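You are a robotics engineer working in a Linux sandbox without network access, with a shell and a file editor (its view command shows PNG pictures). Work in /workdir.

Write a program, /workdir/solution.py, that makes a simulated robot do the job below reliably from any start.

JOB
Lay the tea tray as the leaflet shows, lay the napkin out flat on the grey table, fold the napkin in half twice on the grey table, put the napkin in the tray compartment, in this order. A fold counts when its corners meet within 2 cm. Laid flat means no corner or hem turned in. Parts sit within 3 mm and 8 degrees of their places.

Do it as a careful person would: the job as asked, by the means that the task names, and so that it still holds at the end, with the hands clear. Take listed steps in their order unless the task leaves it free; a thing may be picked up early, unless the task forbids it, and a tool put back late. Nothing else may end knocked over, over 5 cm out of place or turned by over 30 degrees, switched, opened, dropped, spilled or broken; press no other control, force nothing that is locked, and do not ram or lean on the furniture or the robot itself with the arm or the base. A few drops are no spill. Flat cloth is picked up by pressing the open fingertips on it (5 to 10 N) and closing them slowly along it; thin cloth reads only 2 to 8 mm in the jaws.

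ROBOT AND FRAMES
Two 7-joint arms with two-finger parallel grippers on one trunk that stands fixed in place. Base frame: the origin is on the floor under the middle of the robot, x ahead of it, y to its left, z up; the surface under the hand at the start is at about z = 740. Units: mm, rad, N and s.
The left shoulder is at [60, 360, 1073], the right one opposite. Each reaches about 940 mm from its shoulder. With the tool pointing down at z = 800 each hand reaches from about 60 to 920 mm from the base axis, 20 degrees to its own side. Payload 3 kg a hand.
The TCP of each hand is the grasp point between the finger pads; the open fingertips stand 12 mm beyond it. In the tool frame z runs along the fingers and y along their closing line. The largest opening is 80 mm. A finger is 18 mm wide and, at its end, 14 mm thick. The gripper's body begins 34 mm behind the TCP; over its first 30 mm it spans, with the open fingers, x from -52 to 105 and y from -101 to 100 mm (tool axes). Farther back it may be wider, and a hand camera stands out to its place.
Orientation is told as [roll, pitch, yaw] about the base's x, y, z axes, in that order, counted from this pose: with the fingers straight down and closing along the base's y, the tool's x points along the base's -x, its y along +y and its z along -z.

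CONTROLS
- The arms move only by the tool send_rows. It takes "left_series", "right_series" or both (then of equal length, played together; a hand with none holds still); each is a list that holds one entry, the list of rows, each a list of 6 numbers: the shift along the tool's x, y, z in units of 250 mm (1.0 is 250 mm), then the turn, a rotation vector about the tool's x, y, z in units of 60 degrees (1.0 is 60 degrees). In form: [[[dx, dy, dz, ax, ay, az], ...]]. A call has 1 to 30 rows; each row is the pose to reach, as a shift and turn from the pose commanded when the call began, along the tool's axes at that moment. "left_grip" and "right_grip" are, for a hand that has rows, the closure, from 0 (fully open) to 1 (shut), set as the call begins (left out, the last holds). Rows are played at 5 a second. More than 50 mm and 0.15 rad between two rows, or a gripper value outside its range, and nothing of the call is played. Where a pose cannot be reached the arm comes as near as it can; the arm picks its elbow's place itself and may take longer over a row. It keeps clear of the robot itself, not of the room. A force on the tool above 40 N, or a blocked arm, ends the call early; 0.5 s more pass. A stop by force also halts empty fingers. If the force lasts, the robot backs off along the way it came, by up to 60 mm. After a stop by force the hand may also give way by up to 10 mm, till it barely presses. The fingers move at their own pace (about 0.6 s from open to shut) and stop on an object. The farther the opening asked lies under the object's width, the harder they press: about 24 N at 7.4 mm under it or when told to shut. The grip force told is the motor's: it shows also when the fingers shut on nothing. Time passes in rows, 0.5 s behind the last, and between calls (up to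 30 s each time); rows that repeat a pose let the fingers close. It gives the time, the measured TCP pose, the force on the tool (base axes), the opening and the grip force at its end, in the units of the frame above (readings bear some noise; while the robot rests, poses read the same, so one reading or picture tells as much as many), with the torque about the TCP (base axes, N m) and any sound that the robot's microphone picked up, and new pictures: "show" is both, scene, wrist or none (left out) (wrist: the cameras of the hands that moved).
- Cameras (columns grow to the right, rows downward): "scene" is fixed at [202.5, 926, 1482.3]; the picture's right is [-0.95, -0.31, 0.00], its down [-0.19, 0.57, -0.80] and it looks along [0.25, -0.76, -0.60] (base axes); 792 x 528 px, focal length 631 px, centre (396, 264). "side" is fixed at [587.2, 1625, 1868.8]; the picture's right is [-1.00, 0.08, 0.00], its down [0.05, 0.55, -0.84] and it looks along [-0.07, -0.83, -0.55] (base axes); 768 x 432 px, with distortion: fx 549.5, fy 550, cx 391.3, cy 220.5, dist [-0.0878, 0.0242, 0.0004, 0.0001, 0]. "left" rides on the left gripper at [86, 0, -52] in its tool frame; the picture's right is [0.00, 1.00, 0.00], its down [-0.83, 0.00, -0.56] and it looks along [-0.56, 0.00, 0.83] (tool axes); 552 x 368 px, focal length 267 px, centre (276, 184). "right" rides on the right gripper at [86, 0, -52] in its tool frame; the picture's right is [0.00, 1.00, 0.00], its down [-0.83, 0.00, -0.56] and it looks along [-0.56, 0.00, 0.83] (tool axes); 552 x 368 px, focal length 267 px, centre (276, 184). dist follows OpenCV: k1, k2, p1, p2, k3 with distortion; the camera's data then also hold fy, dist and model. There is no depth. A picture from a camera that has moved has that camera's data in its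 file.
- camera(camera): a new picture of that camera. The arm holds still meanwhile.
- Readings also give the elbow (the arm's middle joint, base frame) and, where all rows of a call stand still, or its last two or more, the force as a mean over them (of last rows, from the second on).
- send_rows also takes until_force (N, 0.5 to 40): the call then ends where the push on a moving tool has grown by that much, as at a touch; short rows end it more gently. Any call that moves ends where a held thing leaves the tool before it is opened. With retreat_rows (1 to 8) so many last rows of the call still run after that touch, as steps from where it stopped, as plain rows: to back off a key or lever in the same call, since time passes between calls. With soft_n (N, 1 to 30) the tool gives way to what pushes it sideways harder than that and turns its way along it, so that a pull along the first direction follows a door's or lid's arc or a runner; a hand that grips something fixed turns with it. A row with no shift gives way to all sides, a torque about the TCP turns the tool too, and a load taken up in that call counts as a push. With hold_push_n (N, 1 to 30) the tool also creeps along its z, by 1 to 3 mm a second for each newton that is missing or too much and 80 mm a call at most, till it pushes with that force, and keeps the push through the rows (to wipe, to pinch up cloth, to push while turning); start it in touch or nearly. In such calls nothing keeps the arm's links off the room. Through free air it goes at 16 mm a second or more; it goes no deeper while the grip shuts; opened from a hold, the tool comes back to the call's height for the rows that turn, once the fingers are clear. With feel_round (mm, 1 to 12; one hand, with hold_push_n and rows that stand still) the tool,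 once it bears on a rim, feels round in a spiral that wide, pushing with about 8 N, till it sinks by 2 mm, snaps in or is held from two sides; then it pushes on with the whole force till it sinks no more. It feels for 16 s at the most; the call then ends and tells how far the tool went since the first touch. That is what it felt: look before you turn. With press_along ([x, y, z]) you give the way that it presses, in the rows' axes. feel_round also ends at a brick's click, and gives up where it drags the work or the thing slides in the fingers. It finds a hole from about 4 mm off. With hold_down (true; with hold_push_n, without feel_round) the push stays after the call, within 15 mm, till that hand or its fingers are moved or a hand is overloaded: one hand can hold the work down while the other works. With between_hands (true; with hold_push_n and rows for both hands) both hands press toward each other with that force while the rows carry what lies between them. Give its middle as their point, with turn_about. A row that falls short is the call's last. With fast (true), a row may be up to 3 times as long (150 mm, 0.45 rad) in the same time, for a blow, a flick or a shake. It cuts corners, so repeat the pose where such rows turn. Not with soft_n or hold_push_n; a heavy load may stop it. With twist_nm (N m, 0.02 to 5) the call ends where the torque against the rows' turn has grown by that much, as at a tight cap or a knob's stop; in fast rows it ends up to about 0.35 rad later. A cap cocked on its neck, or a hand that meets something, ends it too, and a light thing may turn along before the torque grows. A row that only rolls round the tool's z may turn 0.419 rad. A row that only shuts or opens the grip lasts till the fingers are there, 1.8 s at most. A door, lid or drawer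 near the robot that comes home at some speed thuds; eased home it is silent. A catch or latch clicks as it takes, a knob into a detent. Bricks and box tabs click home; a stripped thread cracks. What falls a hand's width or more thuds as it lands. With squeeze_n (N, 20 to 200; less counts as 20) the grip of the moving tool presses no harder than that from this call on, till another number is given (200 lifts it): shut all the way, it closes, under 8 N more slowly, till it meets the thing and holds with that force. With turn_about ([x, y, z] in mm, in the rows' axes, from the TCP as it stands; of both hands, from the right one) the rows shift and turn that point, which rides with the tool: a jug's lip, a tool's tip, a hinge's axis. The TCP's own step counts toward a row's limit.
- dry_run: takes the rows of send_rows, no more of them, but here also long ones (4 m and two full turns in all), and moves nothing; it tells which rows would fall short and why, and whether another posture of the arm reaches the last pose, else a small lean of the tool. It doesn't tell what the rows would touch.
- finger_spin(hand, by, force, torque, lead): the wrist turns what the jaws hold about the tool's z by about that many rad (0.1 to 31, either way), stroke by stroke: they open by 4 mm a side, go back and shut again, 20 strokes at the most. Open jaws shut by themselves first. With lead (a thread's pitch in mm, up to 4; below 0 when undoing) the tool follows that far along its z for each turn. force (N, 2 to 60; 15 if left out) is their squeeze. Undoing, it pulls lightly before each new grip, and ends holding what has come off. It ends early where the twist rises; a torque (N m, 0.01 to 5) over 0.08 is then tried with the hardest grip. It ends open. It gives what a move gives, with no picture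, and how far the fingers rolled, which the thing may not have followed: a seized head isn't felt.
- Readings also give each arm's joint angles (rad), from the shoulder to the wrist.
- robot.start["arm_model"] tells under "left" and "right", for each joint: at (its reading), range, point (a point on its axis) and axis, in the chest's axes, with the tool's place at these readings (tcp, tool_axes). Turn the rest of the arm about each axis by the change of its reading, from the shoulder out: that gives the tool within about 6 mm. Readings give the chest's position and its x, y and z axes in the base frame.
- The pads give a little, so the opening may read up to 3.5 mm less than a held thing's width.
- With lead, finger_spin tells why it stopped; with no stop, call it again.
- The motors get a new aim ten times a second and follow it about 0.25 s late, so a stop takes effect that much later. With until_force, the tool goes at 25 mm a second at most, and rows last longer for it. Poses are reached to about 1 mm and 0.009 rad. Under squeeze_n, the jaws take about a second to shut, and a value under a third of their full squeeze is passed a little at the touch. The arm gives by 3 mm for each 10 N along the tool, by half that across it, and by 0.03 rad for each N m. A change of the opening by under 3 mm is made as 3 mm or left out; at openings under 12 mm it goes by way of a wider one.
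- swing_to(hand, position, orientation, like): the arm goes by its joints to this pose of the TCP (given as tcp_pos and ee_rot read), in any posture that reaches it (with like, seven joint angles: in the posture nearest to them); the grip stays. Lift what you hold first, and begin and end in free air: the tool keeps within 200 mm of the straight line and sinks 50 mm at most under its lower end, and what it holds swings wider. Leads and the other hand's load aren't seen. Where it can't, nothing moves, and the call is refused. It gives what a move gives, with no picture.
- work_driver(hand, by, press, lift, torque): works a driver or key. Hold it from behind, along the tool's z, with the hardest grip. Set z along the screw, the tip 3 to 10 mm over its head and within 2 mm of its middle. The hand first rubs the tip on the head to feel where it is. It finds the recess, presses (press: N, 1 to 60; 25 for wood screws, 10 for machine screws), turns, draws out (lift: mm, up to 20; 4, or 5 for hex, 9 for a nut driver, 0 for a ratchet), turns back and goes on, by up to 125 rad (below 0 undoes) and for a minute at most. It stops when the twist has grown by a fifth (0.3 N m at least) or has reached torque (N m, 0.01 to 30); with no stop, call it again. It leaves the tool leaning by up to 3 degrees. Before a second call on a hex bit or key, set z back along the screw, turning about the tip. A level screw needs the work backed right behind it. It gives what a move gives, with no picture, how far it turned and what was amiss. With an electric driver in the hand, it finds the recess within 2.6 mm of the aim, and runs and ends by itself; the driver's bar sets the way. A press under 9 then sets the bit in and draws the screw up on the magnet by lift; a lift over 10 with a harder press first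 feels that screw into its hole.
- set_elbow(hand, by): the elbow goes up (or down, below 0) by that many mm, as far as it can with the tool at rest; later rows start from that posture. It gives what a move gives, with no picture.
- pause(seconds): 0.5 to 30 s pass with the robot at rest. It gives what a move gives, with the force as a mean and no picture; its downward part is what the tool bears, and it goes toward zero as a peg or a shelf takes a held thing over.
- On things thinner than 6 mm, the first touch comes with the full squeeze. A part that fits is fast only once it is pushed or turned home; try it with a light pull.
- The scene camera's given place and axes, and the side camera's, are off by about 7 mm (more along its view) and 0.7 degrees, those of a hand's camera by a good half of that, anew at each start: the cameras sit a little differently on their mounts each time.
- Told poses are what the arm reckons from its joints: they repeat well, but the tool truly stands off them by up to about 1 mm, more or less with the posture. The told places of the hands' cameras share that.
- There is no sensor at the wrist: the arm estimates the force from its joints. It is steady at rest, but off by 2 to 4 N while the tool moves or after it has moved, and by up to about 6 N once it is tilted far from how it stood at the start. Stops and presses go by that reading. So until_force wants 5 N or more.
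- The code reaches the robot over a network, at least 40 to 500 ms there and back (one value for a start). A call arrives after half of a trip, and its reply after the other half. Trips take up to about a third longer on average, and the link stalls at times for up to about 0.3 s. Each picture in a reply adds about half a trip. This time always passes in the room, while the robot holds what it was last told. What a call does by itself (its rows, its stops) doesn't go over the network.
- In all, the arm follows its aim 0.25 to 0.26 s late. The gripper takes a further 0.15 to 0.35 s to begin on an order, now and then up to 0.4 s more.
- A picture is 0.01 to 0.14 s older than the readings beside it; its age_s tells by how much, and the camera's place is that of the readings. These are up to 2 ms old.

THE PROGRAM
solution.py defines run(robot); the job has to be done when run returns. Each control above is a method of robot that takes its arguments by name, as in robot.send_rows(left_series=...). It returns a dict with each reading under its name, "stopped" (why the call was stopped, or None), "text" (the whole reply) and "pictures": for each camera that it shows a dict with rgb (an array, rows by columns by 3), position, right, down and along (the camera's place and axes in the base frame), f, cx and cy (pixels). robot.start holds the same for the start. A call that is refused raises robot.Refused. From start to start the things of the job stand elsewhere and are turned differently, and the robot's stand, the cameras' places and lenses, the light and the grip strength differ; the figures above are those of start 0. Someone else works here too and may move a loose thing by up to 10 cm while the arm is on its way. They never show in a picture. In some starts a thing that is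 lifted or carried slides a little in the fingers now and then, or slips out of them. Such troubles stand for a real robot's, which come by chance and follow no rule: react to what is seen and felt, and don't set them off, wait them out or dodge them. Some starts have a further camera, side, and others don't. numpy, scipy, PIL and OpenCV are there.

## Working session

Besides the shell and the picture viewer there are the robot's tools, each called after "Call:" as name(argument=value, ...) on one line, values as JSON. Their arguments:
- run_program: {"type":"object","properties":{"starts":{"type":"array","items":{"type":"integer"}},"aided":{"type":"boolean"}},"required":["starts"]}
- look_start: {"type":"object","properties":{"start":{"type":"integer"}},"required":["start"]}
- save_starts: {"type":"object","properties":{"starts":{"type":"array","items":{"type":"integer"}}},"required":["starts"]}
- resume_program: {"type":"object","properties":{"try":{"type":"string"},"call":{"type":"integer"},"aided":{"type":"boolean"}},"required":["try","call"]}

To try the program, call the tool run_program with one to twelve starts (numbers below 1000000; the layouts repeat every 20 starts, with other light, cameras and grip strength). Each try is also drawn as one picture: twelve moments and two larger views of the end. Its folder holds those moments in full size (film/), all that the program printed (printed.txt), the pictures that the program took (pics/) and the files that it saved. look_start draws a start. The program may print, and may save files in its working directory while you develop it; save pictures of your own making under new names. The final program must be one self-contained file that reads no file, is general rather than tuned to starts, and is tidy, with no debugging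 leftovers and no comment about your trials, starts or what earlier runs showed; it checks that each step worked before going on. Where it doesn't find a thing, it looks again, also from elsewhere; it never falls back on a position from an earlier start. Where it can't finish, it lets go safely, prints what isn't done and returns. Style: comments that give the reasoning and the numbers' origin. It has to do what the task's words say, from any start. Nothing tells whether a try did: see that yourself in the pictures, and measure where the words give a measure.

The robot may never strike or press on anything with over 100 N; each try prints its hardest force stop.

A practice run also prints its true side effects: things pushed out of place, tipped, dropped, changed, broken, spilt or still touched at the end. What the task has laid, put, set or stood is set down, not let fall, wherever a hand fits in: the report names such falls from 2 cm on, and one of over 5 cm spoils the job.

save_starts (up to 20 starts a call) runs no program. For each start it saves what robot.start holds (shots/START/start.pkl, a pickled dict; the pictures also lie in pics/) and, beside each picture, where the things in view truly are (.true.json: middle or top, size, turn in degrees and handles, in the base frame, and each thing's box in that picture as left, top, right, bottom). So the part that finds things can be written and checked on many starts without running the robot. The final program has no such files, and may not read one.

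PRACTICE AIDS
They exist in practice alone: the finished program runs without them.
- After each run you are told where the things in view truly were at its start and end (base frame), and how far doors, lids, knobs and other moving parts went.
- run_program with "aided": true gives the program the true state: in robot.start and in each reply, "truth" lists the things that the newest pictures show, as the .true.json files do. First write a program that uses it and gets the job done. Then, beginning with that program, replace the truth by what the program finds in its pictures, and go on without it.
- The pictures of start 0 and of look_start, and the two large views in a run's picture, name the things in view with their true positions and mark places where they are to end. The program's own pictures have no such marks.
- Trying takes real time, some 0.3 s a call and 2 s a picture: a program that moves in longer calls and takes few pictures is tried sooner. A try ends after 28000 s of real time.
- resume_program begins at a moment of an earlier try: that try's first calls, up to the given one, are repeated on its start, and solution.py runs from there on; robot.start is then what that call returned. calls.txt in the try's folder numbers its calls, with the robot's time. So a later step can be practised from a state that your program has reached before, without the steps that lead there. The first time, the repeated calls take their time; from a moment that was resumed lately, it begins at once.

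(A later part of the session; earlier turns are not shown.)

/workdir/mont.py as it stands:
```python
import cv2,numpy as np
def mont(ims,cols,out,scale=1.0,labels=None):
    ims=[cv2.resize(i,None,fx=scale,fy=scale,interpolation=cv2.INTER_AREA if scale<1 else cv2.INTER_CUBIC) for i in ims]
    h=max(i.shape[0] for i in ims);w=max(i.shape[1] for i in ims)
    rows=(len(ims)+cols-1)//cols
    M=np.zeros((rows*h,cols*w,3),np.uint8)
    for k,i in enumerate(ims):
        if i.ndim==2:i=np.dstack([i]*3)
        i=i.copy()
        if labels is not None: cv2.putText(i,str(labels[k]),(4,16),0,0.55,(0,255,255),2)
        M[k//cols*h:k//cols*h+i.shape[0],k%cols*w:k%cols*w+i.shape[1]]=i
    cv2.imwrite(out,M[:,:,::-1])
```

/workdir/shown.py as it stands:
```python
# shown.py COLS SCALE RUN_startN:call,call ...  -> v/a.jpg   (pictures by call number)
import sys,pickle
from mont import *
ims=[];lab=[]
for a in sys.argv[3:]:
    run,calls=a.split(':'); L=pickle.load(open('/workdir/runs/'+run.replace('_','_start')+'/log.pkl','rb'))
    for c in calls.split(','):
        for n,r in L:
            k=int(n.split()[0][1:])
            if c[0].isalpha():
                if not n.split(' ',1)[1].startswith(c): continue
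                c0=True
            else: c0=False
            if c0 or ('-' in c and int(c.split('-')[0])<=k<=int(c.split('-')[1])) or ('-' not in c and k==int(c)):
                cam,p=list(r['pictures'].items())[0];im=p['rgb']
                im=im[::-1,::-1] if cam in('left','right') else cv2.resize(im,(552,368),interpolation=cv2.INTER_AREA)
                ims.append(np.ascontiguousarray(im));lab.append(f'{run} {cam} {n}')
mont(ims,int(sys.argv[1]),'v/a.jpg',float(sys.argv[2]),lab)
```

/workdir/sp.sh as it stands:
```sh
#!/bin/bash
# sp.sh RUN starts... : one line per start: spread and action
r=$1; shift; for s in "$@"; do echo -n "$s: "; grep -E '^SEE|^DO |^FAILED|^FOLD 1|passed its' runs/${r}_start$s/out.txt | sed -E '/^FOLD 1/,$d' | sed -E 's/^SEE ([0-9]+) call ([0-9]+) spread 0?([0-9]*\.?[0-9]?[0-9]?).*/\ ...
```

Call:
run_program(starts=[87,86,91,72,73,80,81,89,75,78], aided=true)

```text
start 87: the program ran to its end; ended at 2387 s after 1236 calls; force stops 19, the hardest at 40 N; side effects: none; picture: runs/151_start87/film.png
truly, at the start (base frame, mm): tea tray middle [424.0, -111.0, 752.0], turned 0.0 degrees; clay teapot middle [548.0, 509.0, 779.0], turned 75.0 degrees; tea infuser middle [470.0, 407.0, 773.0], turned 103.0 degrees; teapot lid middle [398.0, 429.0, 763.0], turned -111.0 degrees; cup saucer middle [320.0, 457.0, 756.0], turned -111.0 degrees; tea cup middle [324.0, 557.0, 769.0], turned -177.0 degrees; napkin middle [521.0, 92.0, 763.0], its own corners [[422.0, 74.0, 741.0], [471.0, 165.0, 741.0], [546.0, 147.0, 742.0], [569.0, -15.0, 745.0]], 24% lying open; grey table top [585.0, 108.0, 740.0], turned 90.0 degrees; tray compartment top [424.0, -166.0, 748.0], turned 0.0 degrees; leaflet middle [743.0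, 182.0, 873.0], turned -86.0 degrees; white parts board middle [427.0, 463.0, 744.0], turned -111.0 degrees
truly, at the end (base frame, mm): tea tray middle [424.0, -111.0, 752.0], turned 0.0 degrees; clay teapot middle [381.0, -7.0, 779.0], turned -2.0 degrees; tea infuser middle [381.0, -7.0, 795.0], turned 68.0 degrees; teapot lid middle [380.0, -7.0, 828.0], turned 145.0 degrees; cup saucer middle [497.0, -6.0, 756.0], turned 25.0 degrees; tea cup middle [498.0, -6.0, 776.0], turned -14.0 degrees; napkin middle [424.0, -158.0, 755.0], its own corners [[394.0, -249.0, 749.0], [355.0, -222.0, 749.0], [333.0, -218.0, 749.0], [376.0, -231.0, 749.0]], 24% lying open; grey table top [585.0, 108.0, 740.0], turned 90.0 degrees; tray compartment top [424.0, -166.0, 748.0], turned 0.0 degrees; white parts board middle [426.0, 465.0, 744.0], turned -111.0 degrees; leaflet middle [743.0, 182.0, 873.0], turned -86.0 degrees
truly, parts that move: pizza box left lid wing turns from 90 (shut) to 0 (open) degrees: 0 at the start, 0 to 0 on the way, 0 at the end; pizza box left back ear turns from 90 (shut) to 0 (open) degrees: 0 at the start, 0 to 0 on the way, 0 at the end; pizza box lid turns from 90 (shut) to 0 (open) degrees: 0 at the start, 0 to 0 on the way, 0 at the end; pizza box left side turns from 90 (shut) to 0 (open) degrees: 0 at the start, 0 to 0 on the way, 0 at the end; pizza box back wall turns from 90 (shut) to 0 (open) degrees: -0 at the start, -0 to -0 on the way, -0 at the end
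Not done exactly: a hem of the napkin stayed turned in

start 86: the program ran to its end; ended at 1518 s after 884 calls; force stops 0; side effects: none; picture: runs/151_start86/film.png
truly, at the start (base frame, mm): tea tray middle [523.0, -230.0, 752.0], turned 1.0 degrees; clay teapot middle [619.0, 446.0, 779.0], turned 166.0 degrees; tea infuser middle [468.0, 464.0, 773.0], turned -90.0 degrees; teapot lid middle [469.0, 380.0, 763.0], turned -90.0 degrees; cup saucer middle [349.0, 388.0, 756.0], turned 112.0 degrees; tea cup middle [395.0, 476.0, 769.0], turned -143.0 degrees; napkin middle [560.0, 68.0, 760.0], its own corners [[468.0, 49.0, 741.0], [513.0, 144.0, 741.0], [602.0, 132.0, 741.0], [583.0, -51.0, 741.0]], 27% lying open; grey table top [635.0, 58.0, 740.0], turned 90.0 degrees; tray compartment top [524.0, -285.0, 748.0], turned 1.0 degrees; leaflet middle [769.0, 78.0, 873.0], turned -89.0 degrees
truly, at the end (base frame, mm): tea tray middle [520.0, -233.0, 752.0], turned 1.0 degrees; clay teapot middle [477.0, -129.0, 779.0], turned -3.0 degrees; tea infuser middle [475.0, -130.0, 795.0], turned 176.0 degrees; teapot lid middle [476.0, -129.0, 828.0], turned 177.0 degrees; cup saucer middle [592.0, -130.0, 756.0], turned -75.0 degrees; tea cup middle [593.0, -129.0, 777.0], turned 108.0 degrees; napkin middle [526.0, -287.0, 754.0], its own corners [[467.0, -377.0, 749.0], [469.0, -378.0, 752.0], [451.0, -357.0, 763.0], [472.0, -359.0, 749.0]], 24% lying open; grey table top [635.0, 58.0, 740.0], turned 90.0 degrees; tray compartment top [521.0, -288.0, 748.0], turned 1.0 degrees; white parts board middle [483.0, 422.0, 744.0], turned -90.0 degrees
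truly, parts that move: pizza box left lid wing turns from 90 (shut) to 0 (open) degrees: 0 at the start, 0 to 0 on the way, 0 at the end

start 91: the program ran to its end; ended at 1773 s after 1030 calls; force stops 16, the hardest at 40 N; side effects: none; picture: runs/151_start91/film.png
truly, at the start (base frame, mm): tea tray middle [508.0, -183.0, 752.0], turned 118.0 degrees; clay teapot middle [625.0, 332.0, 777.0], turned 77.0 degrees; tea infuser middle [584.0, 501.0, 773.0], turned -174.0 degrees; teapot lid middle [458.0, 317.0, 761.0], turned -103.0 degrees; cup saucer middle [379.0, 373.0, 756.0], turned -90.0 degrees; tea cup middle [367.0, 499.0, 769.0], turned -32.0 degrees; napkin middle [575.0, 106.0, 763.0], its own corners [[494.0, 90.0, 741.0], [553.0, 167.0, 742.0], [643.0, 160.0, 741.0], [620.0, -22.0, 741.0]], 25% lying open; grey table top [635.0, 58.0, 740.0], turned 90.0 degrees; tray compartment top [557.0, -157.0, 748.0], turned 118.0 degrees; leaflet middle [844.0, -5.0, 873.0], turned -87.0 degrees; white parts board middle [477.0, 417.0, 744.0], turned -90.0 degrees
truly, at the end (base frame, mm): tea tray middle [508.0, -182.0, 752.0], turned 118.0 degrees; clay teapot middle [437.0, -270.0, 779.0], turned 121.0 degrees; tea infuser middle [437.0, -269.0, 795.0], turned 117.0 degrees; teapot lid middle [437.0, -268.0, 828.0], turned -128.0 degrees; cup saucer middle [382.0, -166.0, 756.0], turned -173.0 degrees; tea cup middle [383.0, -165.0, 776.0], turned -134.0 degrees; napkin middle [402.0, 192.0, 737.0], its own corners [[463.0, -11.0, 741.0], [287.0, 129.0, 641.0], [331.0, 384.0, 751.0], [618.0, 266.0, 741.0]], 82% lying open; grey table top [635.0, 58.0, 740.0], turned 90.0 degrees; tray compartment top [557.0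, -156.0, 748.0], turned 118.0 degrees; white parts board middle [478.0, 416.0, 744.0], turned -90.0 degrees
Not done, nor what comes after it: the napkin does not lie flat

start 72: the program ran to its end; ended at 1361 s after 655 calls; force stops 0; side effects: none; picture: runs/151_start72/film.png
truly, at the start (base frame, mm): tea tray middle [502.0, -114.0, 752.0], turned -54.0 degrees; clay teapot middle [607.0, 414.0, 779.0], turned 92.0 degrees; tea infuser middle [565.0, 594.0, 764.0], turned -18.0 degrees; teapot lid middle [502.0, 471.0, 763.0], turned 125.0 degrees; cup saucer middle [410.0, 405.0, 756.0], turned 7.0 degrees; tea cup middle [451.0, 585.0, 763.0], turned -4.0 degrees; napkin middle [521.0, 111.0, 762.0], its own corners [[441.0, 86.0, 741.0], [476.0, 185.0, 741.0], [568.0, 174.0, 746.0], [552.0, 5.0, 757.0]], 23% lying open; grey table top [635.0, 108.0, 740.0], turned 90.0 degrees; tray compartment top [457.0, -147.0, 748.0], turned -54.0 degrees; leaflet middle [837.0, 39.0, 873.0], turned -85.0 degrees; white parts board middle [511.0, 468.0, 744.0], turned -90.0 degrees
truly, at the end (base frame, mm): tea tray middle [502.0, -114.0, 752.0], turned -54.0 degrees; clay teapot middle [561.0, -18.0, 779.0], turned -56.0 degrees; tea infuser middle [561.0, -18.0, 795.0], turned 77.0 degrees; teapot lid middle [561.0, -17.0, 828.0], turned 51.0 degrees; cup saucer middle [629.0, -113.0, 756.0], turned -150.0 degrees; tea cup middle [629.0, -112.0, 776.0], turned -71.0 degrees; napkin middle [477.0, -142.0, 755.0], its own corners [[496.0, -45.0, 749.0], [498.0, -40.0, 752.0], [501.0, -36.0, 753.0], [508.0, -57.0, 749.0]], 23% lying open; grey table top [635.0, 108.0, 740.0], turned 90.0 degrees; tray compartment top [457.0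, -147.0, 748.0], turned -54.0 degrees; white parts board middle [512.0, 468.0, 744.0], turned -90.0 degrees
truly, parts that move: pizza box left back ear turns from 90 (shut) to 0 (open) degrees: 0 at the start, 0 to 0 on the way, 0 at the end; pizza box left lid wing turns from 90 (shut) to 0 (open) degrees: 0 at the start, 0 to 0 on the way, 0 at the end

start 73: the program ran to its end; ended at 925 s after 490 calls; force stops 0; side effects: none; picture: runs/151_start73/film.png
truly, at the start (base frame, mm): tea tray middle [512.0, -479.0, 752.0], turned 5.0 degrees; clay teapot middle [593.0, 273.0, 776.0], turned 35.0 degrees; tea infuser middle [342.0, 188.0, 773.0], turned 162.0 degrees; teapot lid middle [436.0, 341.0, 761.0], turned -153.0 degrees; cup saucer middle [319.0, 268.0, 756.0], turned -97.0 degrees; tea cup middle [321.0, 371.0, 763.0], turned -172.0 degrees; napkin middle [526.0, -53.0, 757.0], its own corners [[439.0, -66.0, 741.0], [486.0, 32.0, 741.0], [578.0, 22.0, 747.0], [536.0, -169.0, 741.0]], 26% lying open; grey table top [585.0, -92.0, 740.0], turned 90.0 degrees; tray compartment top [516.0, -534.0, 748.0], turned 5.0 degrees; leaflet middle [770.0, -33.0, 873.0], turned -93.0 degrees; white parts board middle [435.0, 242.0, 744.0], turned -95.0 degrees
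truly, at the end (base frame, mm): tea tray middle [512.0, -479.0, 752.0], turned 5.0 degrees; clay teapot middle [462.0, -377.0, 779.0], turned 3.0 degrees; tea infuser middle [463.0, -377.0, 795.0], turned 91.0 degrees; teapot lid middle [464.0, -376.0, 828.0], turned 155.0 degrees; cup saucer middle [578.0, -368.0, 756.0], turned -173.0 degrees; tea cup middle [579.0, -367.0, 776.0], turned -142.0 degrees; napkin middle [480.0, -536.0, 758.0], its own corners [[441.0, -622.0, 749.0], [456.0, -620.0, 752.0], [407.0, -580.0, 778.0], [419.0, -607.0, 751.0]], 21% lying open; grey table top [585.0, -92.0, 740.0], turned 90.0 degrees; tray compartment top [516.0, -533.0, 748.0], turned 5.0 degrees; white parts board middle [435.0, 242.0, 744.0], turned -95.0 degrees; leaflet middle [770.0, -33.0, 873.0], turned -93.0 degrees; pizza box left front ear middle [634.0, -206.0, 1521.0], turned to 0.0 degrees (shut 90.0, open 0.0)
truly, parts that move: pizza box left front ear turns from 90 (shut) to 0 (open) degrees: 0 at the start, 0 to 0 on the way, 0 at the end; pizza box left side turns from 90 (shut) to 0 (open) degrees: 0 at the start, 0 to 0 on the way, 0 at the end; pizza box left lid wing turns from 90 (shut) to 0 (open) degrees: 0 at the start, 0 to 0 on the way, 0 at the end; pizza box front wall turns from 90 (shut) to 0 (open) degrees: -0 at the start, -0 to -0 on the way, -0 at the end; pizza box wall top turns from 90 (shut) to 0 (open) degrees: 0 at the start, 0 to 0 on the way, 0 at the end

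start 80: the program ran to its end; ended at 1066 s after 600 calls; force stops 1, the hardest at 40 N; side effects: none; picture: runs/151_start80/film.png
truly, at the start (base frame, mm): tea tray middle [492.0, -178.0, 752.0], turned -89.0 degrees; clay teapot middle [611.0, 402.0, 779.0], turned -172.0 degrees; tea infuser middle [497.0, 480.0, 773.0], turned -85.0 degrees; teapot lid middle [504.0, 396.0, 763.0], turned -85.0 degrees; cup saucer middle [372.0, 362.0, 754.0], turned -96.0 degrees; tea cup middle [591.0, 510.0, 769.0], turned 16.0 degrees; napkin middle [588.0, 84.0, 757.0], its own corners [[500.0, 81.0, 741.0], [551.0, 176.0, 741.0], [639.0, 157.0, 741.0], [620.0, -52.0, 741.0]], 27% lying open; grey table top [635.0, 58.0, 740.0], turned 90.0 degrees; tray compartment top [437.0, -179.0, 748.0], turned -89.0 degrees; leaflet middle [835.0, 147.0, 873.0], turned -86.0 degrees; white parts board middle [515.0, 439.0, 744.0], turned -85.0 degrees
truly, at the end (base frame, mm): tea tray middle [492.0, -178.0, 752.0], turned -89.0 degrees; clay teapot middle [595.0, -134.0, 779.0], turned -91.0 degrees; tea infuser middle [595.0, -132.0, 795.0], turned -170.0 degrees; teapot lid middle [595.0, -131.0, 828.0], turned 176.0 degrees; cup saucer middle [598.0, -250.0, 756.0], turned 148.0 degrees; tea cup middle [598.0, -250.0, 776.0], turned -87.0 degrees; napkin middle [440.0, -180.0, 753.0], its own corners [[522.0, -228.0, 751.0], [521.0, -235.0, 752.0], [517.0, -254.0, 750.0], [514.0, -238.0, 749.0]], 24% lying open; grey table top [635.0, 58.0, 740.0], turned 90.0 degrees; tray compartment top [437.0, -179.0, 748.0], turned -89.0 degrees; white parts board middle [515.0, 439.0, 744.0], turned -85.0 degrees
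truly, parts that move: pizza box left lid wing turns from 90 (shut) to 0 (open) degrees: 0 at the start, 0 to 0 on the way, 0 at the end; pizza box left back ear turns from 90 (shut) to 0 (open) degrees: 0 at the start, 0 to 0 on the way, 0 at the end; pizza box left front ear turns from 90 (shut) to 0 (open) degrees: 0 at the start, 0 to 0 on the way, 0 at the end

start 81: the program ran to its end; ended at 1367 s after 785 calls; force stops 1, the hardest at 40 N; side effects: none; picture: runs/151_start81/film.png
truly, at the start (base frame, mm): tea tray middle [511.0, -281.0, 752.0], turned -25.0 degrees; clay teapot middle [584.0, 367.0, 779.0], turned -108.0 degrees; tea infuser middle [455.0, 380.0, 773.0], turned 112.0 degrees; teapot lid middle [477.0, 290.0, 763.0], turned -89.0 degrees; cup saucer middle [345.0, 311.0, 754.0], turned 179.0 degrees; tea cup middle [372.0, 411.0, 769.0], turned 14.0 degrees; napkin middle [556.0, -19.0, 758.0], its own corners [[464.0, -42.0, 741.0], [479.0, 62.0, 741.0], [580.0, 59.0, 741.0], [571.0, -129.0, 762.0]], 27% lying open; grey table top [635.0, -42.0, 740.0], turned 90.0 degrees; tray compartment top [487.0, -331.0, 748.0], turned -25.0 degrees; white parts board middle [491.0, 332.0, 744.0], turned -89.0 degrees; leaflet middle [825.0, 5.0, 873.0], turned -97.0 degrees
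truly, at the end (base frame, mm): tea tray middle [511.0, -281.0, 752.0], turned -25.0 degrees; clay teapot middle [518.0, -167.0, 779.0], turned -26.0 degrees; tea infuser middle [518.0, -166.0, 795.0], turned 78.0 degrees; teapot lid middle [518.0, -165.0, 828.0], turned -119.0 degrees; cup saucer middle [622.0, -218.0, 756.0], turned -68.0 degrees; tea cup middle [622.0, -218.0, 776.0], turned -137.0 degrees; napkin middle [492.0, -331.0, 754.0], its own corners [[591.0, -297.0, 749.0], [574.0, -297.0, 749.0], [579.0, -284.0, 749.0], [564.0, -271.0, 754.0]], 23% lying open; grey table top [635.0, -42.0, 740.0], turned 90.0 degrees; tray compartment top [488.0, -331.0, 748.0], turned -25.0 degrees; white parts board middle [490.0, 332.0, 744.0], turned -89.0 degrees

start 89: the program ran to its end; ended at 944 s after 588 calls; force stops 1, the hardest at 40 N; side effects: none; picture: runs/151_start89/film.png
truly, at the start (base frame, mm): tea tray middle [555.0, -164.0, 752.0], turned -9.0 degrees; clay teapot middle [640.0, 440.0, 779.0], turned -161.0 degrees; tea infuser middle [505.0, 494.0, 773.0], turned -93.0 degrees; teapot lid middle [504.0, 364.0, 763.0], turned -95.0 degrees; cup saucer middle [394.0, 376.0, 756.0], turned -177.0 degrees; tea cup middle [344.0, 508.0, 761.0], turned 109.0 degrees; napkin middle [533.0, 80.0, 761.0], its own corners [[443.0, 61.0, 741.0], [469.0, 163.0, 741.0], [546.0, 149.0, 742.0], [555.0, -34.0, 749.0]], 26% lying open; grey table top [635.0, 58.0, 740.0], turned 90.0 degrees; tray compartment top [547.0, -218.0, 748.0], turned -9.0 degrees; leaflet middle [827.0, -10.0, 873.0], turned -92.0 degrees; white parts board middle [523.0, 405.0, 744.0], turned -95.0 degrees
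truly, at the end (base frame, mm): tea tray middle [556.0, -164.0, 752.0], turned -9.0 degrees; clay teapot middle [531.0, -53.0, 779.0], turned -12.0 degrees; tea infuser middle [531.0, -52.0, 795.0], turned -143.0 degrees; teapot lid middle [532.0, -51.0, 828.0], turned -157.0 degrees; cup saucer middle [645.0, -71.0, 756.0], turned 159.0 degrees; tea cup middle [645.0, -70.0, 776.0], turned -66.0 degrees; napkin middle [568.0, -221.0, 757.0], its own corners [[595.0, -124.0, 749.0], [631.0, -154.0, 750.0], [646.0, -161.0, 749.0], [625.0, -160.0, 749.0]], 20% lying open; grey table top [635.0, 58.0, 740.0], turned 90.0 degrees; tray compartment top [547.0, -218.0, 748.0], turned -9.0 degrees; white parts board middle [524.0, 404.0, 744.0], turned -95.0 degrees
truly, parts that move: pizza box left lid wing turns from 90 (shut) to 0 (open) degrees: 0 at the start, 0 to 0 on the way, 0 at the end
Not done exactly: the napkin does not lie neatly in the compartment

start 75: the program ran to its end; ended at 1102 s after 681 calls; force stops 0; side effects: none; picture: runs/151_start75/film.png
truly, at the start (base frame, mm): tea tray middle [543.0, -220.0, 752.0], turned 27.0 degrees; clay teapot middle [643.0, 421.0, 779.0], turned 1.0 degrees; tea infuser middle [507.0, 497.0, 773.0], turned -94.0 degrees; teapot lid middle [518.0, 345.0, 761.0], turned 13.0 degrees; cup saucer middle [430.0, 351.0, 756.0], turned 11.0 degrees; tea cup middle [414.0, 512.0, 769.0], turned -64.0 degrees; napkin middle [566.0, 38.0, 761.0], its own corners [[479.0, 20.0, 741.0], [519.0, 121.0, 741.0], [591.0, 111.0, 741.0], [595.0, -98.0, 766.0]], 28% lying open; grey table top [635.0, 58.0, 740.0], turned 90.0 degrees; tray compartment top [567.0, -269.0, 748.0], turned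 27.0 degrees; leaflet middle [855.0, 0.0, 873.0], turned -94.0 degrees; white parts board middle [525.0, 446.0, 744.0], turned -80.0 degrees
truly, at the end (base frame, mm): tea tray middle [543.0, -220.0, 752.0], turned 27.0 degrees; clay teapot middle [458.0, -146.0, 779.0], turned 27.0 degrees; tea infuser middle [458.0, -145.0, 795.0], turned -173.0 degrees; teapot lid middle [458.0, -144.0, 828.0], turned -56.0 degrees; cup saucer middle [563.0, -92.0, 756.0], turned -71.0 degrees; tea cup middle [564.0, -92.0, 776.0], turned -150.0 degrees; napkin middle [568.0, -273.0, 753.0], its own corners [[564.0, -371.0, 749.0], [564.0, -369.0, 754.0], [530.0, -369.0, 760.0], [548.0, -364.0, 749.0]], 24% lying open; grey table top [635.0, 58.0, 740.0], turned 90.0 degrees; tray compartment top [567.0, -269.0, 748.0], turned 27.0 degrees; white parts board middle [525.0, 446.0, 744.0], turned -80.0 degrees
truly, parts that move: pizza box left lid wing turns from 90 (shut) to 0 (open) degrees: 0 at the start, 0 to 0 on the way, 0 at the end; pizza box left back ear turns from 90 (shut) to 0 (open) degrees: 0 at the start, 0 to 0 on the way, 0 at the end; pizza box left front ear turns from 90 (shut) to 0 (open) degrees: 0 at the start, 0 to 0 on the way, 0 at the end

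start 78: the program ran to its end; ended at 722 s after 471 calls; force stops 0; side effects: none; picture: runs/151_start78/film.png
truly, at the start (base frame, mm): tea tray middle [530.0, -303.0, 752.0], turned 163.0 degrees; clay teapot middle [626.0, 449.0, 779.0], turned -149.0 degrees; tea infuser middle [468.0, 487.0, 773.0], turned -1.0 degrees; teapot lid middle [492.0, 337.0, 763.0], turned 88.0 degrees; cup saucer middle [415.0, 356.0, 756.0], turned -87.0 degrees; tea cup middle [337.0, 418.0, 763.0], turned -44.0 degrees; napkin middle [519.0, 101.0, 761.0], its own corners [[427.0, 98.0, 741.0], [463.0, 197.0, 741.0], [544.0, 165.0, 741.0], [595.0, -29.0, 741.0]], 28% lying open; grey table top [635.0, 58.0, 740.0], turned 90.0 degrees; tray compartment top [546.0, -250.0, 748.0], turned 163.0 degrees; leaflet middle [842.0, 113.0, 873.0], turned -84.0 degrees; white parts board middle [510.0, 406.0, 744.0], turned -87.0 degrees
truly, at the end (base frame, mm): tea tray middle [530.0, -303.0, 752.0], turned 163.0 degrees; clay teapot middle [539.0, -414.0, 779.0], turned 165.0 degrees; tea infuser middle [540.0, -413.0, 795.0], turned -125.0 degrees; teapot lid middle [540.0, -412.0, 828.0], turned -8.0 degrees; cup saucer middle [428.0, -380.0, 756.0], turned 146.0 degrees; tea cup middle [337.0, 418.0, 763.0], turned -44.0 degrees; napkin middle [519.0, 101.0, 761.0], its own corners [[427.0, 98.0, 741.0], [463.0, 197.0, 741.0], [544.0, 165.0, 741.0], [595.0, -29.0, 741.0]], 28% lying open; grey table top [635.0, 58.0, 740.0], turned 90.0 degrees; tray compartment top [546.0, -250.0, 748.0], turned 163.0 degrees; white parts board middle [510.0, 406.0, 744.0], turned -87.0 degrees
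Not done, nor what comes after it: the cup is not in its place: the right hand does not get to its goal
```

```bash
cd /workdir; for s in 87 86 91 72 73 80 81 89 75; do echo "== $s"; grep -E '^(REL|FOLD|KNOCK|STOW|SHAPE|FAILED|PIC x|PIC down|SIZE| SIZE)' runs/151_start$s/out.txt | cut -c1-130; done; ./sp.sh 151 87 86 91 72 73 80 81 89 75
```

```text
== 87
FAILED it is not where the fingers came to take it
FAILED it is not where the fingers came to take it
FAILED the fingers did not close on it
FAILED it is not where the fingers came to take it
FOLD 1 lean [np.float64(0.5), np.float64(0.13)] -1.16 0 0 20 40
REL1 [4, -8] [6, -6]
SHAPE 1 [165.8 333.8] 0.956
FOLD 2 lean [np.float64(0.28), np.float64(0.0)] len 142
FAILED the fingers have missed the napkin
REL1 [17, 6] [3, 5]
SHAPE 1 [165.6 330.8] 0.965
FOLD 2 lean [np.float64(0.28), np.float64(0.13)] len 136
PIC down w 2.9 REL back [22, -10, -4, -8] side [-15, 5, 10, 0] max 37 top 781 open 0.24
REL back [22, -9, -4, -9] side [-15, 5, 10, 0] max 36 top 755 open 0.28
KNOCK 42 [np.float64(0.28), np.float64(0.28)] 181.4
REL back [15, -7, -3, -5] side [-17, 6, 10, 0] max 32 top 755 open 0.27
SHAPE 2 [172.9 173. ] 0.941
STOW -1.56 ['left']
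PIC xopen w 79.3 REL back [21, -9, -14, 2] side [-26, 10, 26, -10] max 63 top 783 open 0.23
REL back [21, -9, -15, 2] side [-28, 9, 30, -11] max 68 top 779 open 0.24
 SIZE [161.1 179.7]
REL back [21, -9, -15, 2] side [-28, 9, 30, -11] max 68 top 779 open 0.24
 SIZE [161.4 180. ]
== 86
FAILED it is not where the fingers came to take it
FOLD 1 lean [np.float64(0.5), np.float64(0.5)] -1.1 0 0 20 40
REL1 [3, -7] [6, 5]
SHAPE 1 [161.3 337.7] 0.957
FOLD 2 lean [np.float64(0.36), np.float64(0.0)] len 140
PIC down w 2.8 REL back [5, 6, 0, -12] side [-4, -3, 5, 1] max 18 top 776 open 0.23
REL back [6, 7, -1, -12] side [-3, -2, 4, 1] max 18 top 762 open 0.26
KNOCK 42 [np.float64(0.28), np.float64(0.28)] 165.0
REL back [7, 7, -4, -9] side [-3, -2, 5, 1] max 16 top 760 open 0.25
SHAPE 2 [164. 164.] 0.975
STOW -1.56 ['right']
PIC xopen w 79.4 REL back [9, 10, -10, -9] side [-3, -5, 15, -7] max 29 top 777 open 0.24
REL back [9, 10, -11, -9] side [-2, -4, 13, -8] max 30 top 775 open 0.24
 SIZE [164.6 176.7]
REL back [9, 10, -11, -9] side [-2, -4, 13, -8] max 30 top 775 open 0.24
 SIZE [164.6 177.5]
== 91
FAILED it is not where the fingers came to take it
== 72
FOLD 1 lean [np.float64(0.5), np.float64(0.28)] -1.1 0 0 20 40
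REL1 [5, -3] [8, -2]
SHAPE 1 [169.7 336. ] 0.936
FOLD 2 lean [np.float64(0.36), np.float64(0.0)] len 141
PIC down w 2.6 REL back [6, 6, -1, -11] side [-5, -6, 7, 4] max 20 top 775 open 0.24
REL back [6, 6, -1, -12] side [-5, -6, 7, 4] max 21 top 763 open 0.26
KNOCK 42 [np.float64(0.28), np.float64(0.28)] 170.3
REL back [8, 1, -1, -9] side [-4, -8, 6, 6] max 19 top 762 open 0.26
SHAPE 2 [165.8 169.8] 0.968
STOW 2.15 ['left']
PIC xopen w 79.8 REL back [9, 1, -3, -7] side [-4, -2, 7, -1] max 20 top 790 open 0.19
REL back [7, 2, 2, -11] side [-3, -2, 7, -1] max 18 top 792 open 0.2
 SIZE [158.9 170. ]
PIC xagain w 79.8 REL back [3, 5, 6, -14] side [-5, 0, 8, -2] max 23 top 792 open 0.23
REL back [3, 5, 7, -14] side [-4, 1, 5, -2] max 22 top 787 open 0.23
 SIZE [165.4 169.5]
== 73
FOLD 1 lean [np.float64(0.13), np.float64(0.13)] -1.1 0 0 20 40
REL1 [4, -3] [5, 1]
SHAPE 1 [165.6 326.5] 0.963
FOLD 2 lean [np.float64(0.36), np.float64(0.0)] len 139
PIC down w 2.7 REL back [2, 7, 2, -10] side [0, -6, 1, 4] max 20 top 775 open 0.23
REL back [1, 7, 2, -10] side [0, -6, 2, 4] max 20 top 760 open 0.26
KNOCK 42 [np.float64(0.28), np.float64(0.28)] 168.1
REL back [2, 5, 0, -8] side [0, -6, 0, 5] max 17 top 756 open 0.26
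SHAPE 2 [165.2 166.5] 0.98
STOW -1.4 ['right']
PIC xopen w 79.4 REL back [21, 21, -47, 4] side [-8, -24, 19, 13] max 80 top 782 open 0.2
REL back [19, 20, -41, 2] side [-9, -25, 22, 11] max 78 top 784 open 0.2
 SIZE [147.5 172.1]
PIC xagain w 79.6 REL back [18, 18, -37, 1] side [-7, -23, 18, 12] max 74 top 780 open 0.21
REL back [16, 16, -30, -2] side [-8, -24, 20, 12] max 68 top 782 open 0.21
 SIZE [148.4 174.3]
== 80
FOLD 1 lean [np.float64(0.5), np.float64(0.13)] -1.1 0 0 20 15
REL1 [3, 0] [9, 1]
SHAPE 1 [164.5 331.7] 0.98
FOLD 2 lean [np.float64(0.36), np.float64(0.0)] len 140
PIC down w 3.0 REL back [0, 4, 6, -10] side [-2, -2, 2, 2] max 17 top 777 open 0.23
REL back [-1, 4, 6, -10] side [-2, -1, 2, 2] max 17 top 758 open 0.26
KNOCK 12 [np.float64(0.28), np.float64(0.28)] 166.6
REL back [3, 3, 1, -7] side [-1, -3, 0, 3] max 11 top 753 open 0.26
SHAPE 2 [165.7 168.2] 0.972
STOW -0.0247 ['right']
PIC xopen w 79.8 REL back [4, 2, 0, -6] side [-7, -1, 7, 1] max 15 top 777 open 0.22
REL back [3, 2, 0, -5] side [-7, -1, 7, 2] max 14 top 776 open 0.22
 SIZE [146.9 175.5]
PIC xagain w 79.8 REL back [3, 2, 1, -6] side [-9, -3, 14, -1] max 23 top 780 open 0.23
REL back [4, 3, -2, -4] side [-11, -4, 15, -1] max 26 top 771 open 0.24
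 SIZE [153.3 169.5]
== 81
FOLD 1 lean [np.float64(0.5), np.float64(0.28)] -1.1 0 0 20 40
REL1 [-4, -1] [-1, 5]
SHAPE 1 [167.4 332.5] 0.949
FOLD 2 lean [np.float64(0.36), np.float64(0.0)] len 141
PIC down w 3.4 REL back [5, -9, -1, 5] side [0, 0, 3, -2] max 15 top 775 open 0.23
REL back [5, -9, -1, 4] side [0, 0, 2, -2] max 15 top 757 open 0.26
KNOCK 42 [np.float64(0.28), np.float64(0.28)] 163.8
REL back [3, -9, 0, 5] side [-1, 0, 3, -2] max 15 top 754 open 0.26
SHAPE 2 [161.9 165.4] 0.989
STOW 1.29 ['right']
PIC xopen w 80.0 REL back [-11, -9, 7, 12] side [18, 2, 0, -20] max 45 top 779 open 0.22
REL back [-10, -9, 6, 12] side [17, 3, 0, -20] max 43 top 780 open 0.22
 SIZE [160.4 168.8]
PIC xagain w 79.4 REL back [-4, -10, 4, 9] side [17, 1, 1, -19] max 39 top 780 open 0.23
REL back [-4, -10, 4, 10] side [17, 1, 1, -18] max 38 top 779 open 0.23
 SIZE [157.1 171.5]
== 89
FAILED it does not go into its seat
FOLD 1 lean [np.float64(0.5), np.float64(0.5)] -0.9 0 0 20 60
REL1 [6, -6] [1, -11]
SHAPE 1 [161.6 331.5] 0.956
FOLD 2 lean [np.float64(0.36), np.float64(0.0)] len 138
PIC down w 2.6 REL back [24, -3, -11, -10] side [-22, 3, 18, 1] max 54 top 772 open 0.25
REL back [24, -3, -11, -10] side [-22, 3, 18, 1] max 53 top 759 open 0.28
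KNOCK 42 [np.float64(0.28), np.float64(0.28)] 182.4
REL back [20, -3, -9, -7] side [-22, 3, 19, 1] max 50 top 760 open 0.27
SHAPE 2 [175.5 178.2] 0.887
STOW 1.53 ['right']
PIC xopen w 79.5 REL back [24, -4, -9, -11] side [-31, 7, 22, 2] max 63 top 787 open 0.19
REL back [24, -4, -9, -11] side [-31, 7, 22, 2] max 63 top 786 open 0.19
 SIZE [128.4 192.2]
PIC xagain w 79.5 REL back [23, -3, -9, -10] side [-31, 7, 23, 2] max 62 top 784 open 0.2
REL back [23, -4, -10, -10] side [-31, 7, 23, 2] max 63 top 784 open 0.2
 SIZE [133.1 191.6]
== 75
FAILED it slipped out of the fingers
FAILED it slipped out of the fingers
FOLD 1 lean [np.float64(0.28), np.float64(0.13)] -1.1 0 0 20 40
REL1 [5, -4] [4, 6]
SHAPE 1 [162.8 330.6] 0.983
FOLD 2 lean [np.float64(0.36), np.float64(0.0)] len 140
PIC down w 2.8 REL back [3, 6, 0, -10] side [0, -3, 1, 3] max 17 top 776 open 0.23
REL back [4, 6, 0, -9] side [-1, -4, 1, 3] max 17 top 758 open 0.26
KNOCK 42 [np.float64(0.36), np.float64(0.28)] 165.8
REL back [4, 4, -1, -7] side [0, -3, 0, 3] max 16 top 757 open 0.26
SHAPE 2 [164.2 164.7] 0.98
STOW -1.01 ['right']
PIC xopen w 79.7 REL back [7, 5, -5, -7] side [-5, -6, 8, 3] max 21 top 777 open 0.23
REL back [7, 5, -5, -7] side [-5, -6, 7, 3] max 21 top 776 open 0.23
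 SIZE [149.8 171.5]
PIC xagain w 79.8 REL back [8, 5, -9, -5] side [-9, -10, 17, 2] max 33 top 777 open 0.23
REL back [8, 7, -9, -5] side [-10, -11, 19, 1] max 36 top 775 open 0.24
 SIZE [165.  175.4]
87: .23 .25 FAILED FAILED FAILED FAILED .24 13 .29 0 .40 03 .49 02 .62 01 .78 23 .88 scrape4 1.03 pleat11 1.04 03 1.05 1 1.05 23 1.05 01 1.05 23 1.05 1 1.05 3 1.05 01 1.05 03 1.05 23 1.05 01 1.05 03 1.05 23 1.05 1 1.05 3 1.05 01 1.05 23 1.06 3 1.06 03 1.06 23 1.06 1 1.05 01 1.05 23 1.06 03 1.06 1 1.06 3 1.05 23 1.05 
86: .27 FAILED .27 1 .30 13 .42 01 .53 02 .52 01 .67 23 .80 pleat11 .84 03 .89 23 .93 unfurl1 .84 pleat10.65 .89 unfurl7 .81 pleat11 .83 skim2 .84 turn .84 scrape3 .98 skim0 .99 tweak1 .98 skim3 1.03 23 1.04 square 1.06 
91: .24 FAILED .24 02 .38 13 .55 12 .66 03 .77 01 ! .80 scrape4 ! ! ! ! .46 23 .52 02 .65 03 .95 skim1 .95 unfurl1 .90 pleat11 .94 tweak1 .94 pleat10.65 .97 turn .96 scrape3 .97 scrape5 .88 pleat01 .86 pleat00.65 ! .80 pleat00.35 ! .76 23 ! ! ! ! .82 skim5 .82 scrape4 .77 01 ! ! ! ! .89 skim4 .90 unfurl4 .80 skim3 .80 unfurl3 .74 02 .87 unfurl5 .84 scrape5 .81 pleat01 .79 pleat00.65 ! .75 pleat00.35 .75 scrape3 .67 
72: .23 .24 .24 01 .43 02 .58 13 .74 02 .75 23 .79 01 .87 scrape3 1.02 23 1.05 square 1.06 
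73: .25 .26 02 .41 13 .75 01 .88 scrape3 1.04 23 1.05 
80: .27 .27 2 .31 01 .51 13 .67 02 .80 12 .85 23 .94 scrape5 1.02 01 1.03 skim5 1.04 square 1.06 
81: .27 .27 2 .35 02 .59 12 .74 01 .95 skim1 .96 skim0 .96 tweak1 .93 pleat01 .96 tweak0 .94 turn .93 skim3 .94 skim2 .94 scrape3 .98 tweak2 .90 pleat00.65 .96 turn .92 scrape4 1.02 23 1.05 square 1.06 
89: .26 .29 FAILED .29 0 .40 01 .60 12 .91 13 1 square ! 1.03 
75: .28 .27 FAILED FAILED .27 13 .47 12 .69 02 .81 01 .88 03 .90 scrape3 1.03 23 1.05 skim1 1.05 square 1.07 
```

```bash
cd /workdir && for d in runs/144_start* runs/147_start* runs/061_start* runs/122_start*; do if grep -q '^STOW' $d/out.txt; then echo "$(basename $d): $(sed '/^STOW/,$d' $d/out.txt | grep -E '^REL ' | tail -1 | cut -c5-) ==> $(grep -E '^REL ' $d/out.txt | tail -1| cut -c5-)"; fi; done; python3 shown.py 5 0.7 $(for s in 87 86 72 73 80 81 89 75; do echo 151_$s:$(grep ' camera ' runs/151_start$s/out.txt | awk -v n=$(grep '^SEE' runs/151_start$s/out.txt | tail -1 | cut -d' ' -f4) 'BEGIN{print n}'); done) 151_73:xopen 151_81:xopen
```

```text
144_start60: back [4, 1, 4, -9] side [8, -10, -9, 11] max 24 top 762 open 0.28 ==> back [2, 0, 4, -6] side [14, 0, -1, -13] max 28 top 784 open 0.21
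144_start61: back [2, 4, 3, -9] side [-3, -3, 2, 3] max 15 top 758 open 0.26 ==> back [-1, 5, 2, -5] side [-1, -2, 4, -1] max 10 top 771 open 0.25
144_start62: back [14, 12, -11, -15] side [-5, -11, 6, 10] max 36 top 769 open 0.26 ==> back [14, 12, -11, -15] side [-5, -11, 6, 10] max 36 top 769 open 0.26
144_start64: back [2, 6, 6, -14] side [-4, -7, 5, 6] max 24 top 765 open 0.26 ==> back [4, 12, 16, -32] side [-3, -1, 5, 0] max 49 top 780 open 0.22
144_start65: back [-14, 17, 20, -23] side [0, -9, 3, 6] max 43 top 766 open 0.27 ==> back [10, 25, 31, -66] side [2, 13, 30, -44] max 122 top 786 open 0.23
144_start68: back [12, 1, 2, -15] side [-7, -3, 5, 4] max 30 top 765 open 0.26 ==> back [10, 0, 3, -13] side [-6, -3, 1, 8] max 26 top 771 open 0.25
144_start69: back [10, 1, 3, -13] side [-8, -1, 6, 2] max 25 top 761 open 0.26 ==> back [3, -5, -4, 6] side [2, 6, 14, -21] max 36 top 785 open 0.21
147_start14: back [37, 18, -21, -35] side [-56, -58, 52, 62] max 138 top 770 open 0.28 ==> back [68, -23, 61, -106] side [-111, -37, 113, 34] max 227 top 786 open 0.33
147_start17: back [-6, 14, 5, -14] side [5, -14, 4, 5] max 33 top 759 open 0.27 ==> back [-9, 17, 7, -15] side [7, -16, -1, 9] max 40 top 766 open 0.27
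147_start22: back [-6, 0, 3, 3] side [6, -3, 0, -3] max 12 top 757 open 0.26 ==> back [-5, 1, 2, 3] side [2, -4, 1, 1] max 15 top 789 open 0.17
147_start24: back [1, 2, 4, -8] side [4, -10, -4, 8] max 21 top 757 open 0.27 ==> back [0, -1, 1, 0] side [12, 5, 4, -21] max 33 top 785 open 0.19
147_start34: back [7, -11, -2, 6] side [1, 1, 1, -3] max 18 top 764 open 0.25 ==> back [7, -13, -1, 7] side [2, 5, -1, -6] max 24 top 781 open 0.22
147_start4: back [-6, 4, 7, -5] side [4, -8, -2, 6] max 16 top 761 open 0.27 ==> back [-15, 10, 5, 0] side [7, -8, 1, 0] max 31 top 780 open 0.22
061_start13: back [9, 1, -8, -3] side [7, 2, -8, -1] max 23 top 765 open 0.26 ==> back [1, -1, -3, 3] side [-8, -1, 9, 1] max 18 top 769 open 0.25
061_start17: back [12, -3, -6, -3] side [0, 9, -2, -7] max 18 top 763 open 0.25 ==> back [0, 2, -1, 0] side [-6, -3, 0, 9] max 15 top 787 open 0.22
061_start2: back [6, 3, -2, -7] side [4, 2, -5, -2] max 15 top 761 open 0.26 ==> back [-1, -3, -2, 7] side [-6, -1, 4, 2] max 12 top 799 open 0.21
061_start22: back [11, -5, -8, 2] side [4, 8, -7, -4] max 23 top 761 open 0.26 ==> back [-19, 4, 27, -12] side [-28, -17, 62, -17] max 101 top 793 open 0.23
061_start24: back [17, -7, -14, 5] side [8, 5, -7, -6] max 34 top 771 open 0.24 ==> back [-1, 6, -2, -3] side [-13, 1, 10, 1] max 24 top 779 open 0.25
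061_start34: back [10, 1, -9, -2] side [-6, -7, 10, 3] max 25 top 765 open 0.27 ==> back [-17, -13, -6, 36] side [19, -8, -21, 10] max 54 top 787 open 0.24
061_start4: back [-4, 16, -10, -2] side [-3, 17, -11, -3] max 37 top 763 open 0.27 ==> back [0, 10, -7, -4] side [6, -23, 15, 2] max 42 top 765 open 0.27
122_start44: back [6, 5, -3, -7] side [-4, -4, 6, 2] max 15 top 765 open 0.27 ==> back [1, -4, -1, 4] side [4, 8, -3, -9] max 18 top 803 open 0.19
122_start54: back [13, 9, -8, -13] side [-7, -5, 7, 6] max 29 top 769 open 0.27 ==> back [-3, -6, 5, 4] side [13, 6, -9, -11] max 25 top 799 open 0.22
122_start55: back [7, -4, 1, -3] side [1, -9, 3, 5] max 17 top 760 open 0.27 ==> back [-14, -8, -11, 32] side [7, 1, -6, -2] max 47 top 793 open 0.2
```

View /workdir/v/a.jpg

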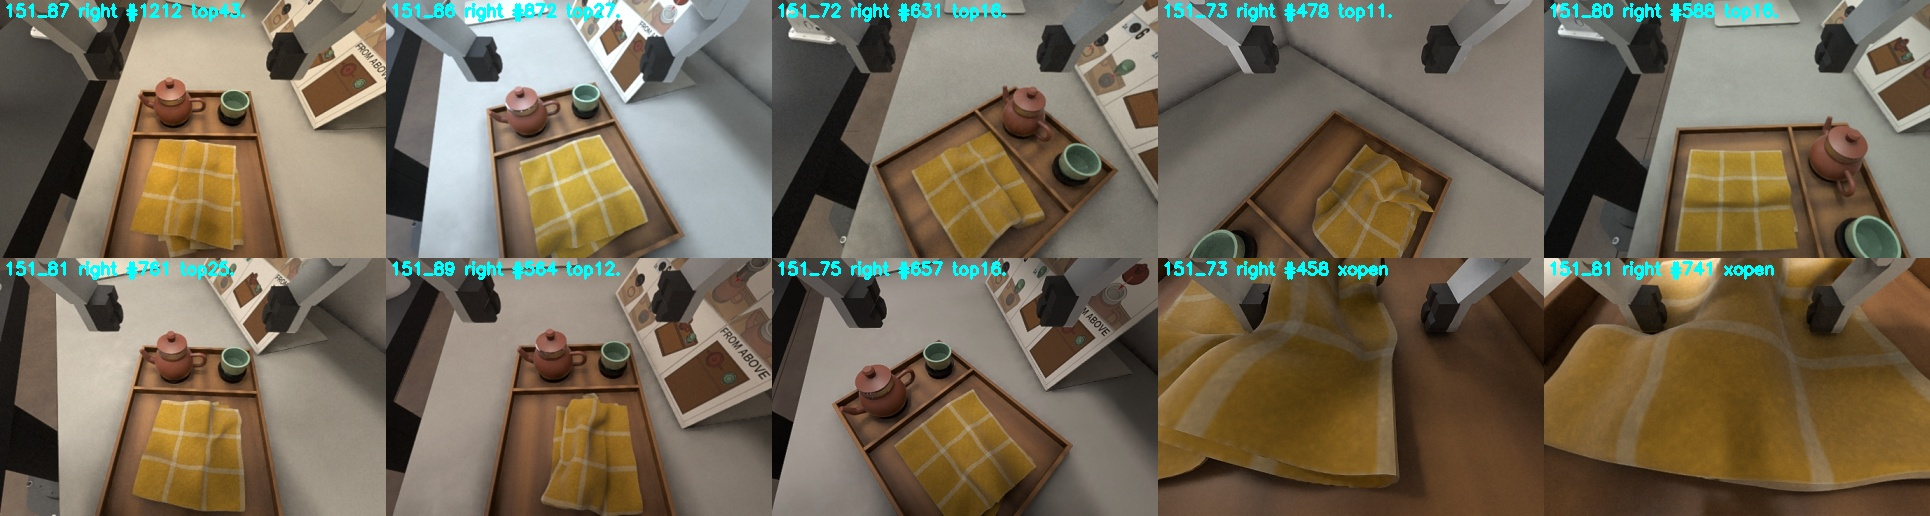

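```bash
cd /workdir; for s in 87 86 91 72 73 80 81 89 75 78; do echo -n "$s:$(grep -o 'rt[0-9]*' runs/151_start$s/out.txt | tail -1) "; done; echo; echo == 78; grep -vE '^  #' runs/151_start78/out.txt | tail -42 | cut -c1-150; grep -E '^  #' runs/151_start78/out.txt | grep -E 'reach|REFUSED|block' | cut -c1-330 | tail -8; echo == 87; grep -E '^(FLAWS|STATE|PLACE|NAP)' runs/151_start87/out.txt | sed -n '30,42p' | cut -c1-170
```

```text
87:rt3513 86:rt2505 91:rt2887 72:rt2349 73:rt1812 80:rt2002 81:rt2501 89:rt1839 75:rt1857 78:rt932 
== 78
FAILED the right hand does not get to its goal
TRAY 0.561 @[ 530 -302  740] err[0.  0.9] y162.8/163
INSPECT left cup 0.984 @[338 417 763] err[ 0.5 -0.9  0. ] t65.0/65
PLAN cup ('right', array([390., -46., 740.])) 6.98 (np.float64(3.476572506505904), array([-0.6, -0.2]), np.float64(1.3145521960583526))
FAILED the right hand does not get to its goal
TRAY 0.547 @[ 530 -302  740] err[-0.1  0.6] y162.9/163
INSPECT left cup 0.981 @[337 417 764] err[ 0.3 -0.6  0.9] t65.2/65
PLAN cup ('right', array([390., -46., 740.])) 7.04 (np.float64(3.2845533690449815), array([-0.6, -0.3]), np.float64(1.1370333817854945))
FAILED the right hand does not get to its goal
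TRAY 0.555 @[ 530 -302  740] err[0.2 0.6] y162.8/163
INSPECT left cup 0.972 @[338 417 763] err[ 0.6 -0.9  0. ] t64.9/65
PLAN cup ('right', array([390., -46., 740.])) 6.99 (np.float64(3.4747940816645806), array([-0.6, -0.2]), np.float64(1.3130774069306792))
FAILED the right hand does not get to its goal
TRAY 0.561 @[ 530 -302  740] err[0.2 0.6] y162.8/163
INSPECT left cup 0.989 @[338 417 763] err[ 0.5 -0.9  0.2] t65.0/65
PLAN cup ('right', array([390., -46., 740.])) 7 (np.float64(3.2768942162987575), array([-0.6, -0.3]), np.float64(1.1298484096458008))
FAILED the right hand does not get to its goal
TRAY 0.555 @[ 530 -302  740] err[0.5 0.6] y162.8/163
INSPECT left cup 0.984 @[337 417 763] err[ 0.3 -0.8 -0.4] t64.9/65
PLAN cup ('right', array([390., -46., 740.])) 7.02 (np.float64(3.4714675123105563), array([-0.6, -0.2]), np.float64(1.3090980800632215))
FAILED the right hand does not get to its goal
TRAY 0.556 @[ 531 -302  740] err[0.6 0.9] y162.8/163
INSPECT left cup 0.975 @[338 417 763] err[ 0.6 -0.7  0.5] t65.1/65
PLAN cup ('right', array([390., -46., 740.])) 7.06 (np.float64(3.2813357675455075), array([-0.6, -0.3]), np.float64(1.134505499797064))
FAILED the right hand does not get to its goal
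TRAY 0.56 @[ 531 -302  740] err[0.6 0.8] y162.8/163
INSPECT left cup 0.989 @[337 417 763] err[ 0.5 -0.9 -0.1] t64.9/65
PLAN cup ('right', array([390., -46., 740.])) 7.03 (np.float64(3.4708267813748814), array([-0.6, -0.2]), np.float64(1.3086658129648914))
FAILED the right hand does not get to its goal
TRAY 0.556 @[ 531 -302  740] err[0.9 0.7] y162.9/163
INSPECT left cup 0.978 @[338 417 763] err[ 0.5 -0.7  0.2] t65.0/65
PLAN cup ('right', array([390., -46., 740.])) 7.05 (np.float64(3.280229696549587), array([-0.6, -0.3]), np.float64(1.1333466906426741))
FAILED the right hand does not get to its goal
TRAY 0.55 @[ 531 -302  740] err[0.6 1.1] y162.7/163
INSPECT left cup 0.99 @[338 417 763] err[ 0.6 -0.9  0.2] t64.9/65
PLAN cup ('right', array([390., -46., 740.])) 7.06 (np.float64(3.2808728309527373), array([-0.6, -0.3]), np.float64(1.134522490088865))
FAILED the right hand does not get to its goal
TRAY 0.552 @[ 530 -302  740] err[0.  0.9] y162.8/163
INSPECT left cup 0.959 @[337 417 764] err[-0.2 -0.6  0.8] t65.8/65
PLAN cup ('right', array([390., -46., 740.])) 6.95 (np.float64(3.2930732276894488), array([-0.6, -0.4]), np.float64(1.1440952717339048))
FAILED the right hand does not get to its goal
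GIVEUP the cup is not in its place: the right hand does not get to its goal
  #451 swing_to REFUSED it found no way there; nothing moved
  #452 send_rows {'right_grip': 0.0}  R[302.7,411.5,879.8][-0.38,0.5,2.99] w79.8 F[0.2,1.2,-0.2] t691.1  {'right hand out of reach, approached as far as the arm can': 'row 3 (row 3: the arm would meet the other arm; short by 14.0 mm and 0.052 rad)'} rt894 
  #462 swing_to REFUSED it found no way there; nothing moved
  #463 send_rows {'right_grip': 0.0}  R[287.3,313.8,881.4][-0.42,0.43,2.89] w79.8 F[1.2,-1.2,-0.2] t714.1  {'right hand out of reach, approached as far as the arm can': 'row 29 (row 29: the arm would meet the other arm; short by 19.0 mm and 0.087 rad)'} rt922 
  #465 swing_to REFUSED it found no way there; nothing moved
  #466 send_rows {'right_grip': 0.0}  R[287.5,314.2,889.7][-0.42,0.44,2.9] w79.8 F[1.2,0.4,-0.9] t716.0  {'right hand out of reach, approached as far as the arm can': 'row 2 (row 2: the arm would meet the other arm; short by 17.0 mm and 0.07 rad)'} rt925 
  #468 swing_to REFUSED it found no way there; nothing moved
  #469 send_rows {'right_grip': 0.0}  R[303.2,410.5,879.6][-0.39,0.5,2.99] w79.8 F[0.7,-1.3,-1.2] t718.8  {'right hand out of reach, approached as far as the arm can': 'row 3 (row 3: the arm would meet the other arm; short by 15.0 mm and 0.052 rad)'} rt929 
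== 87
NAP [[269, 63, 741], [277, 379, 741], [598, 391, 743], [586, 69, 741]] 0.97 748.0 [316.1 321.2 322.2 317.1] 
FLAWS [] 0
STATE skew 25.1 astray 23.3 stalled 0
NAP [[280, 62, 741], [280, 379, 741], [601, 399, 743], [601, 75, 741]] 0.97 747.0 [317.  321.6 324.  321.3] 
FLAWS [] 0
STATE skew 21.8 astray 21.9 stalled 0.363
NAP [[271, 75, 741], [282, 398, 741], [604, 400, 743], [589, 77, 741]] 0.97 747.0 [323.2 322.  323.4 318. ] 
FLAWS [] 0
STATE skew 18.9 astray 15.6 stalled 1.07
NAP [[281, 72, 741], [285, 391, 741], [605, 404, 743], [603, 80, 741]] 0.99 748.0 [319.  320.3 324.  322.1] 
FLAWS [] 0
STATE skew 16 astray 8.4 stalled 2.03
NAP [[280, 73, 741], [284, 396, 741], [605, 404, 743], [599, 80, 741]] 0.98 747.0 [323.  321.1 324.1 319.1] 
```

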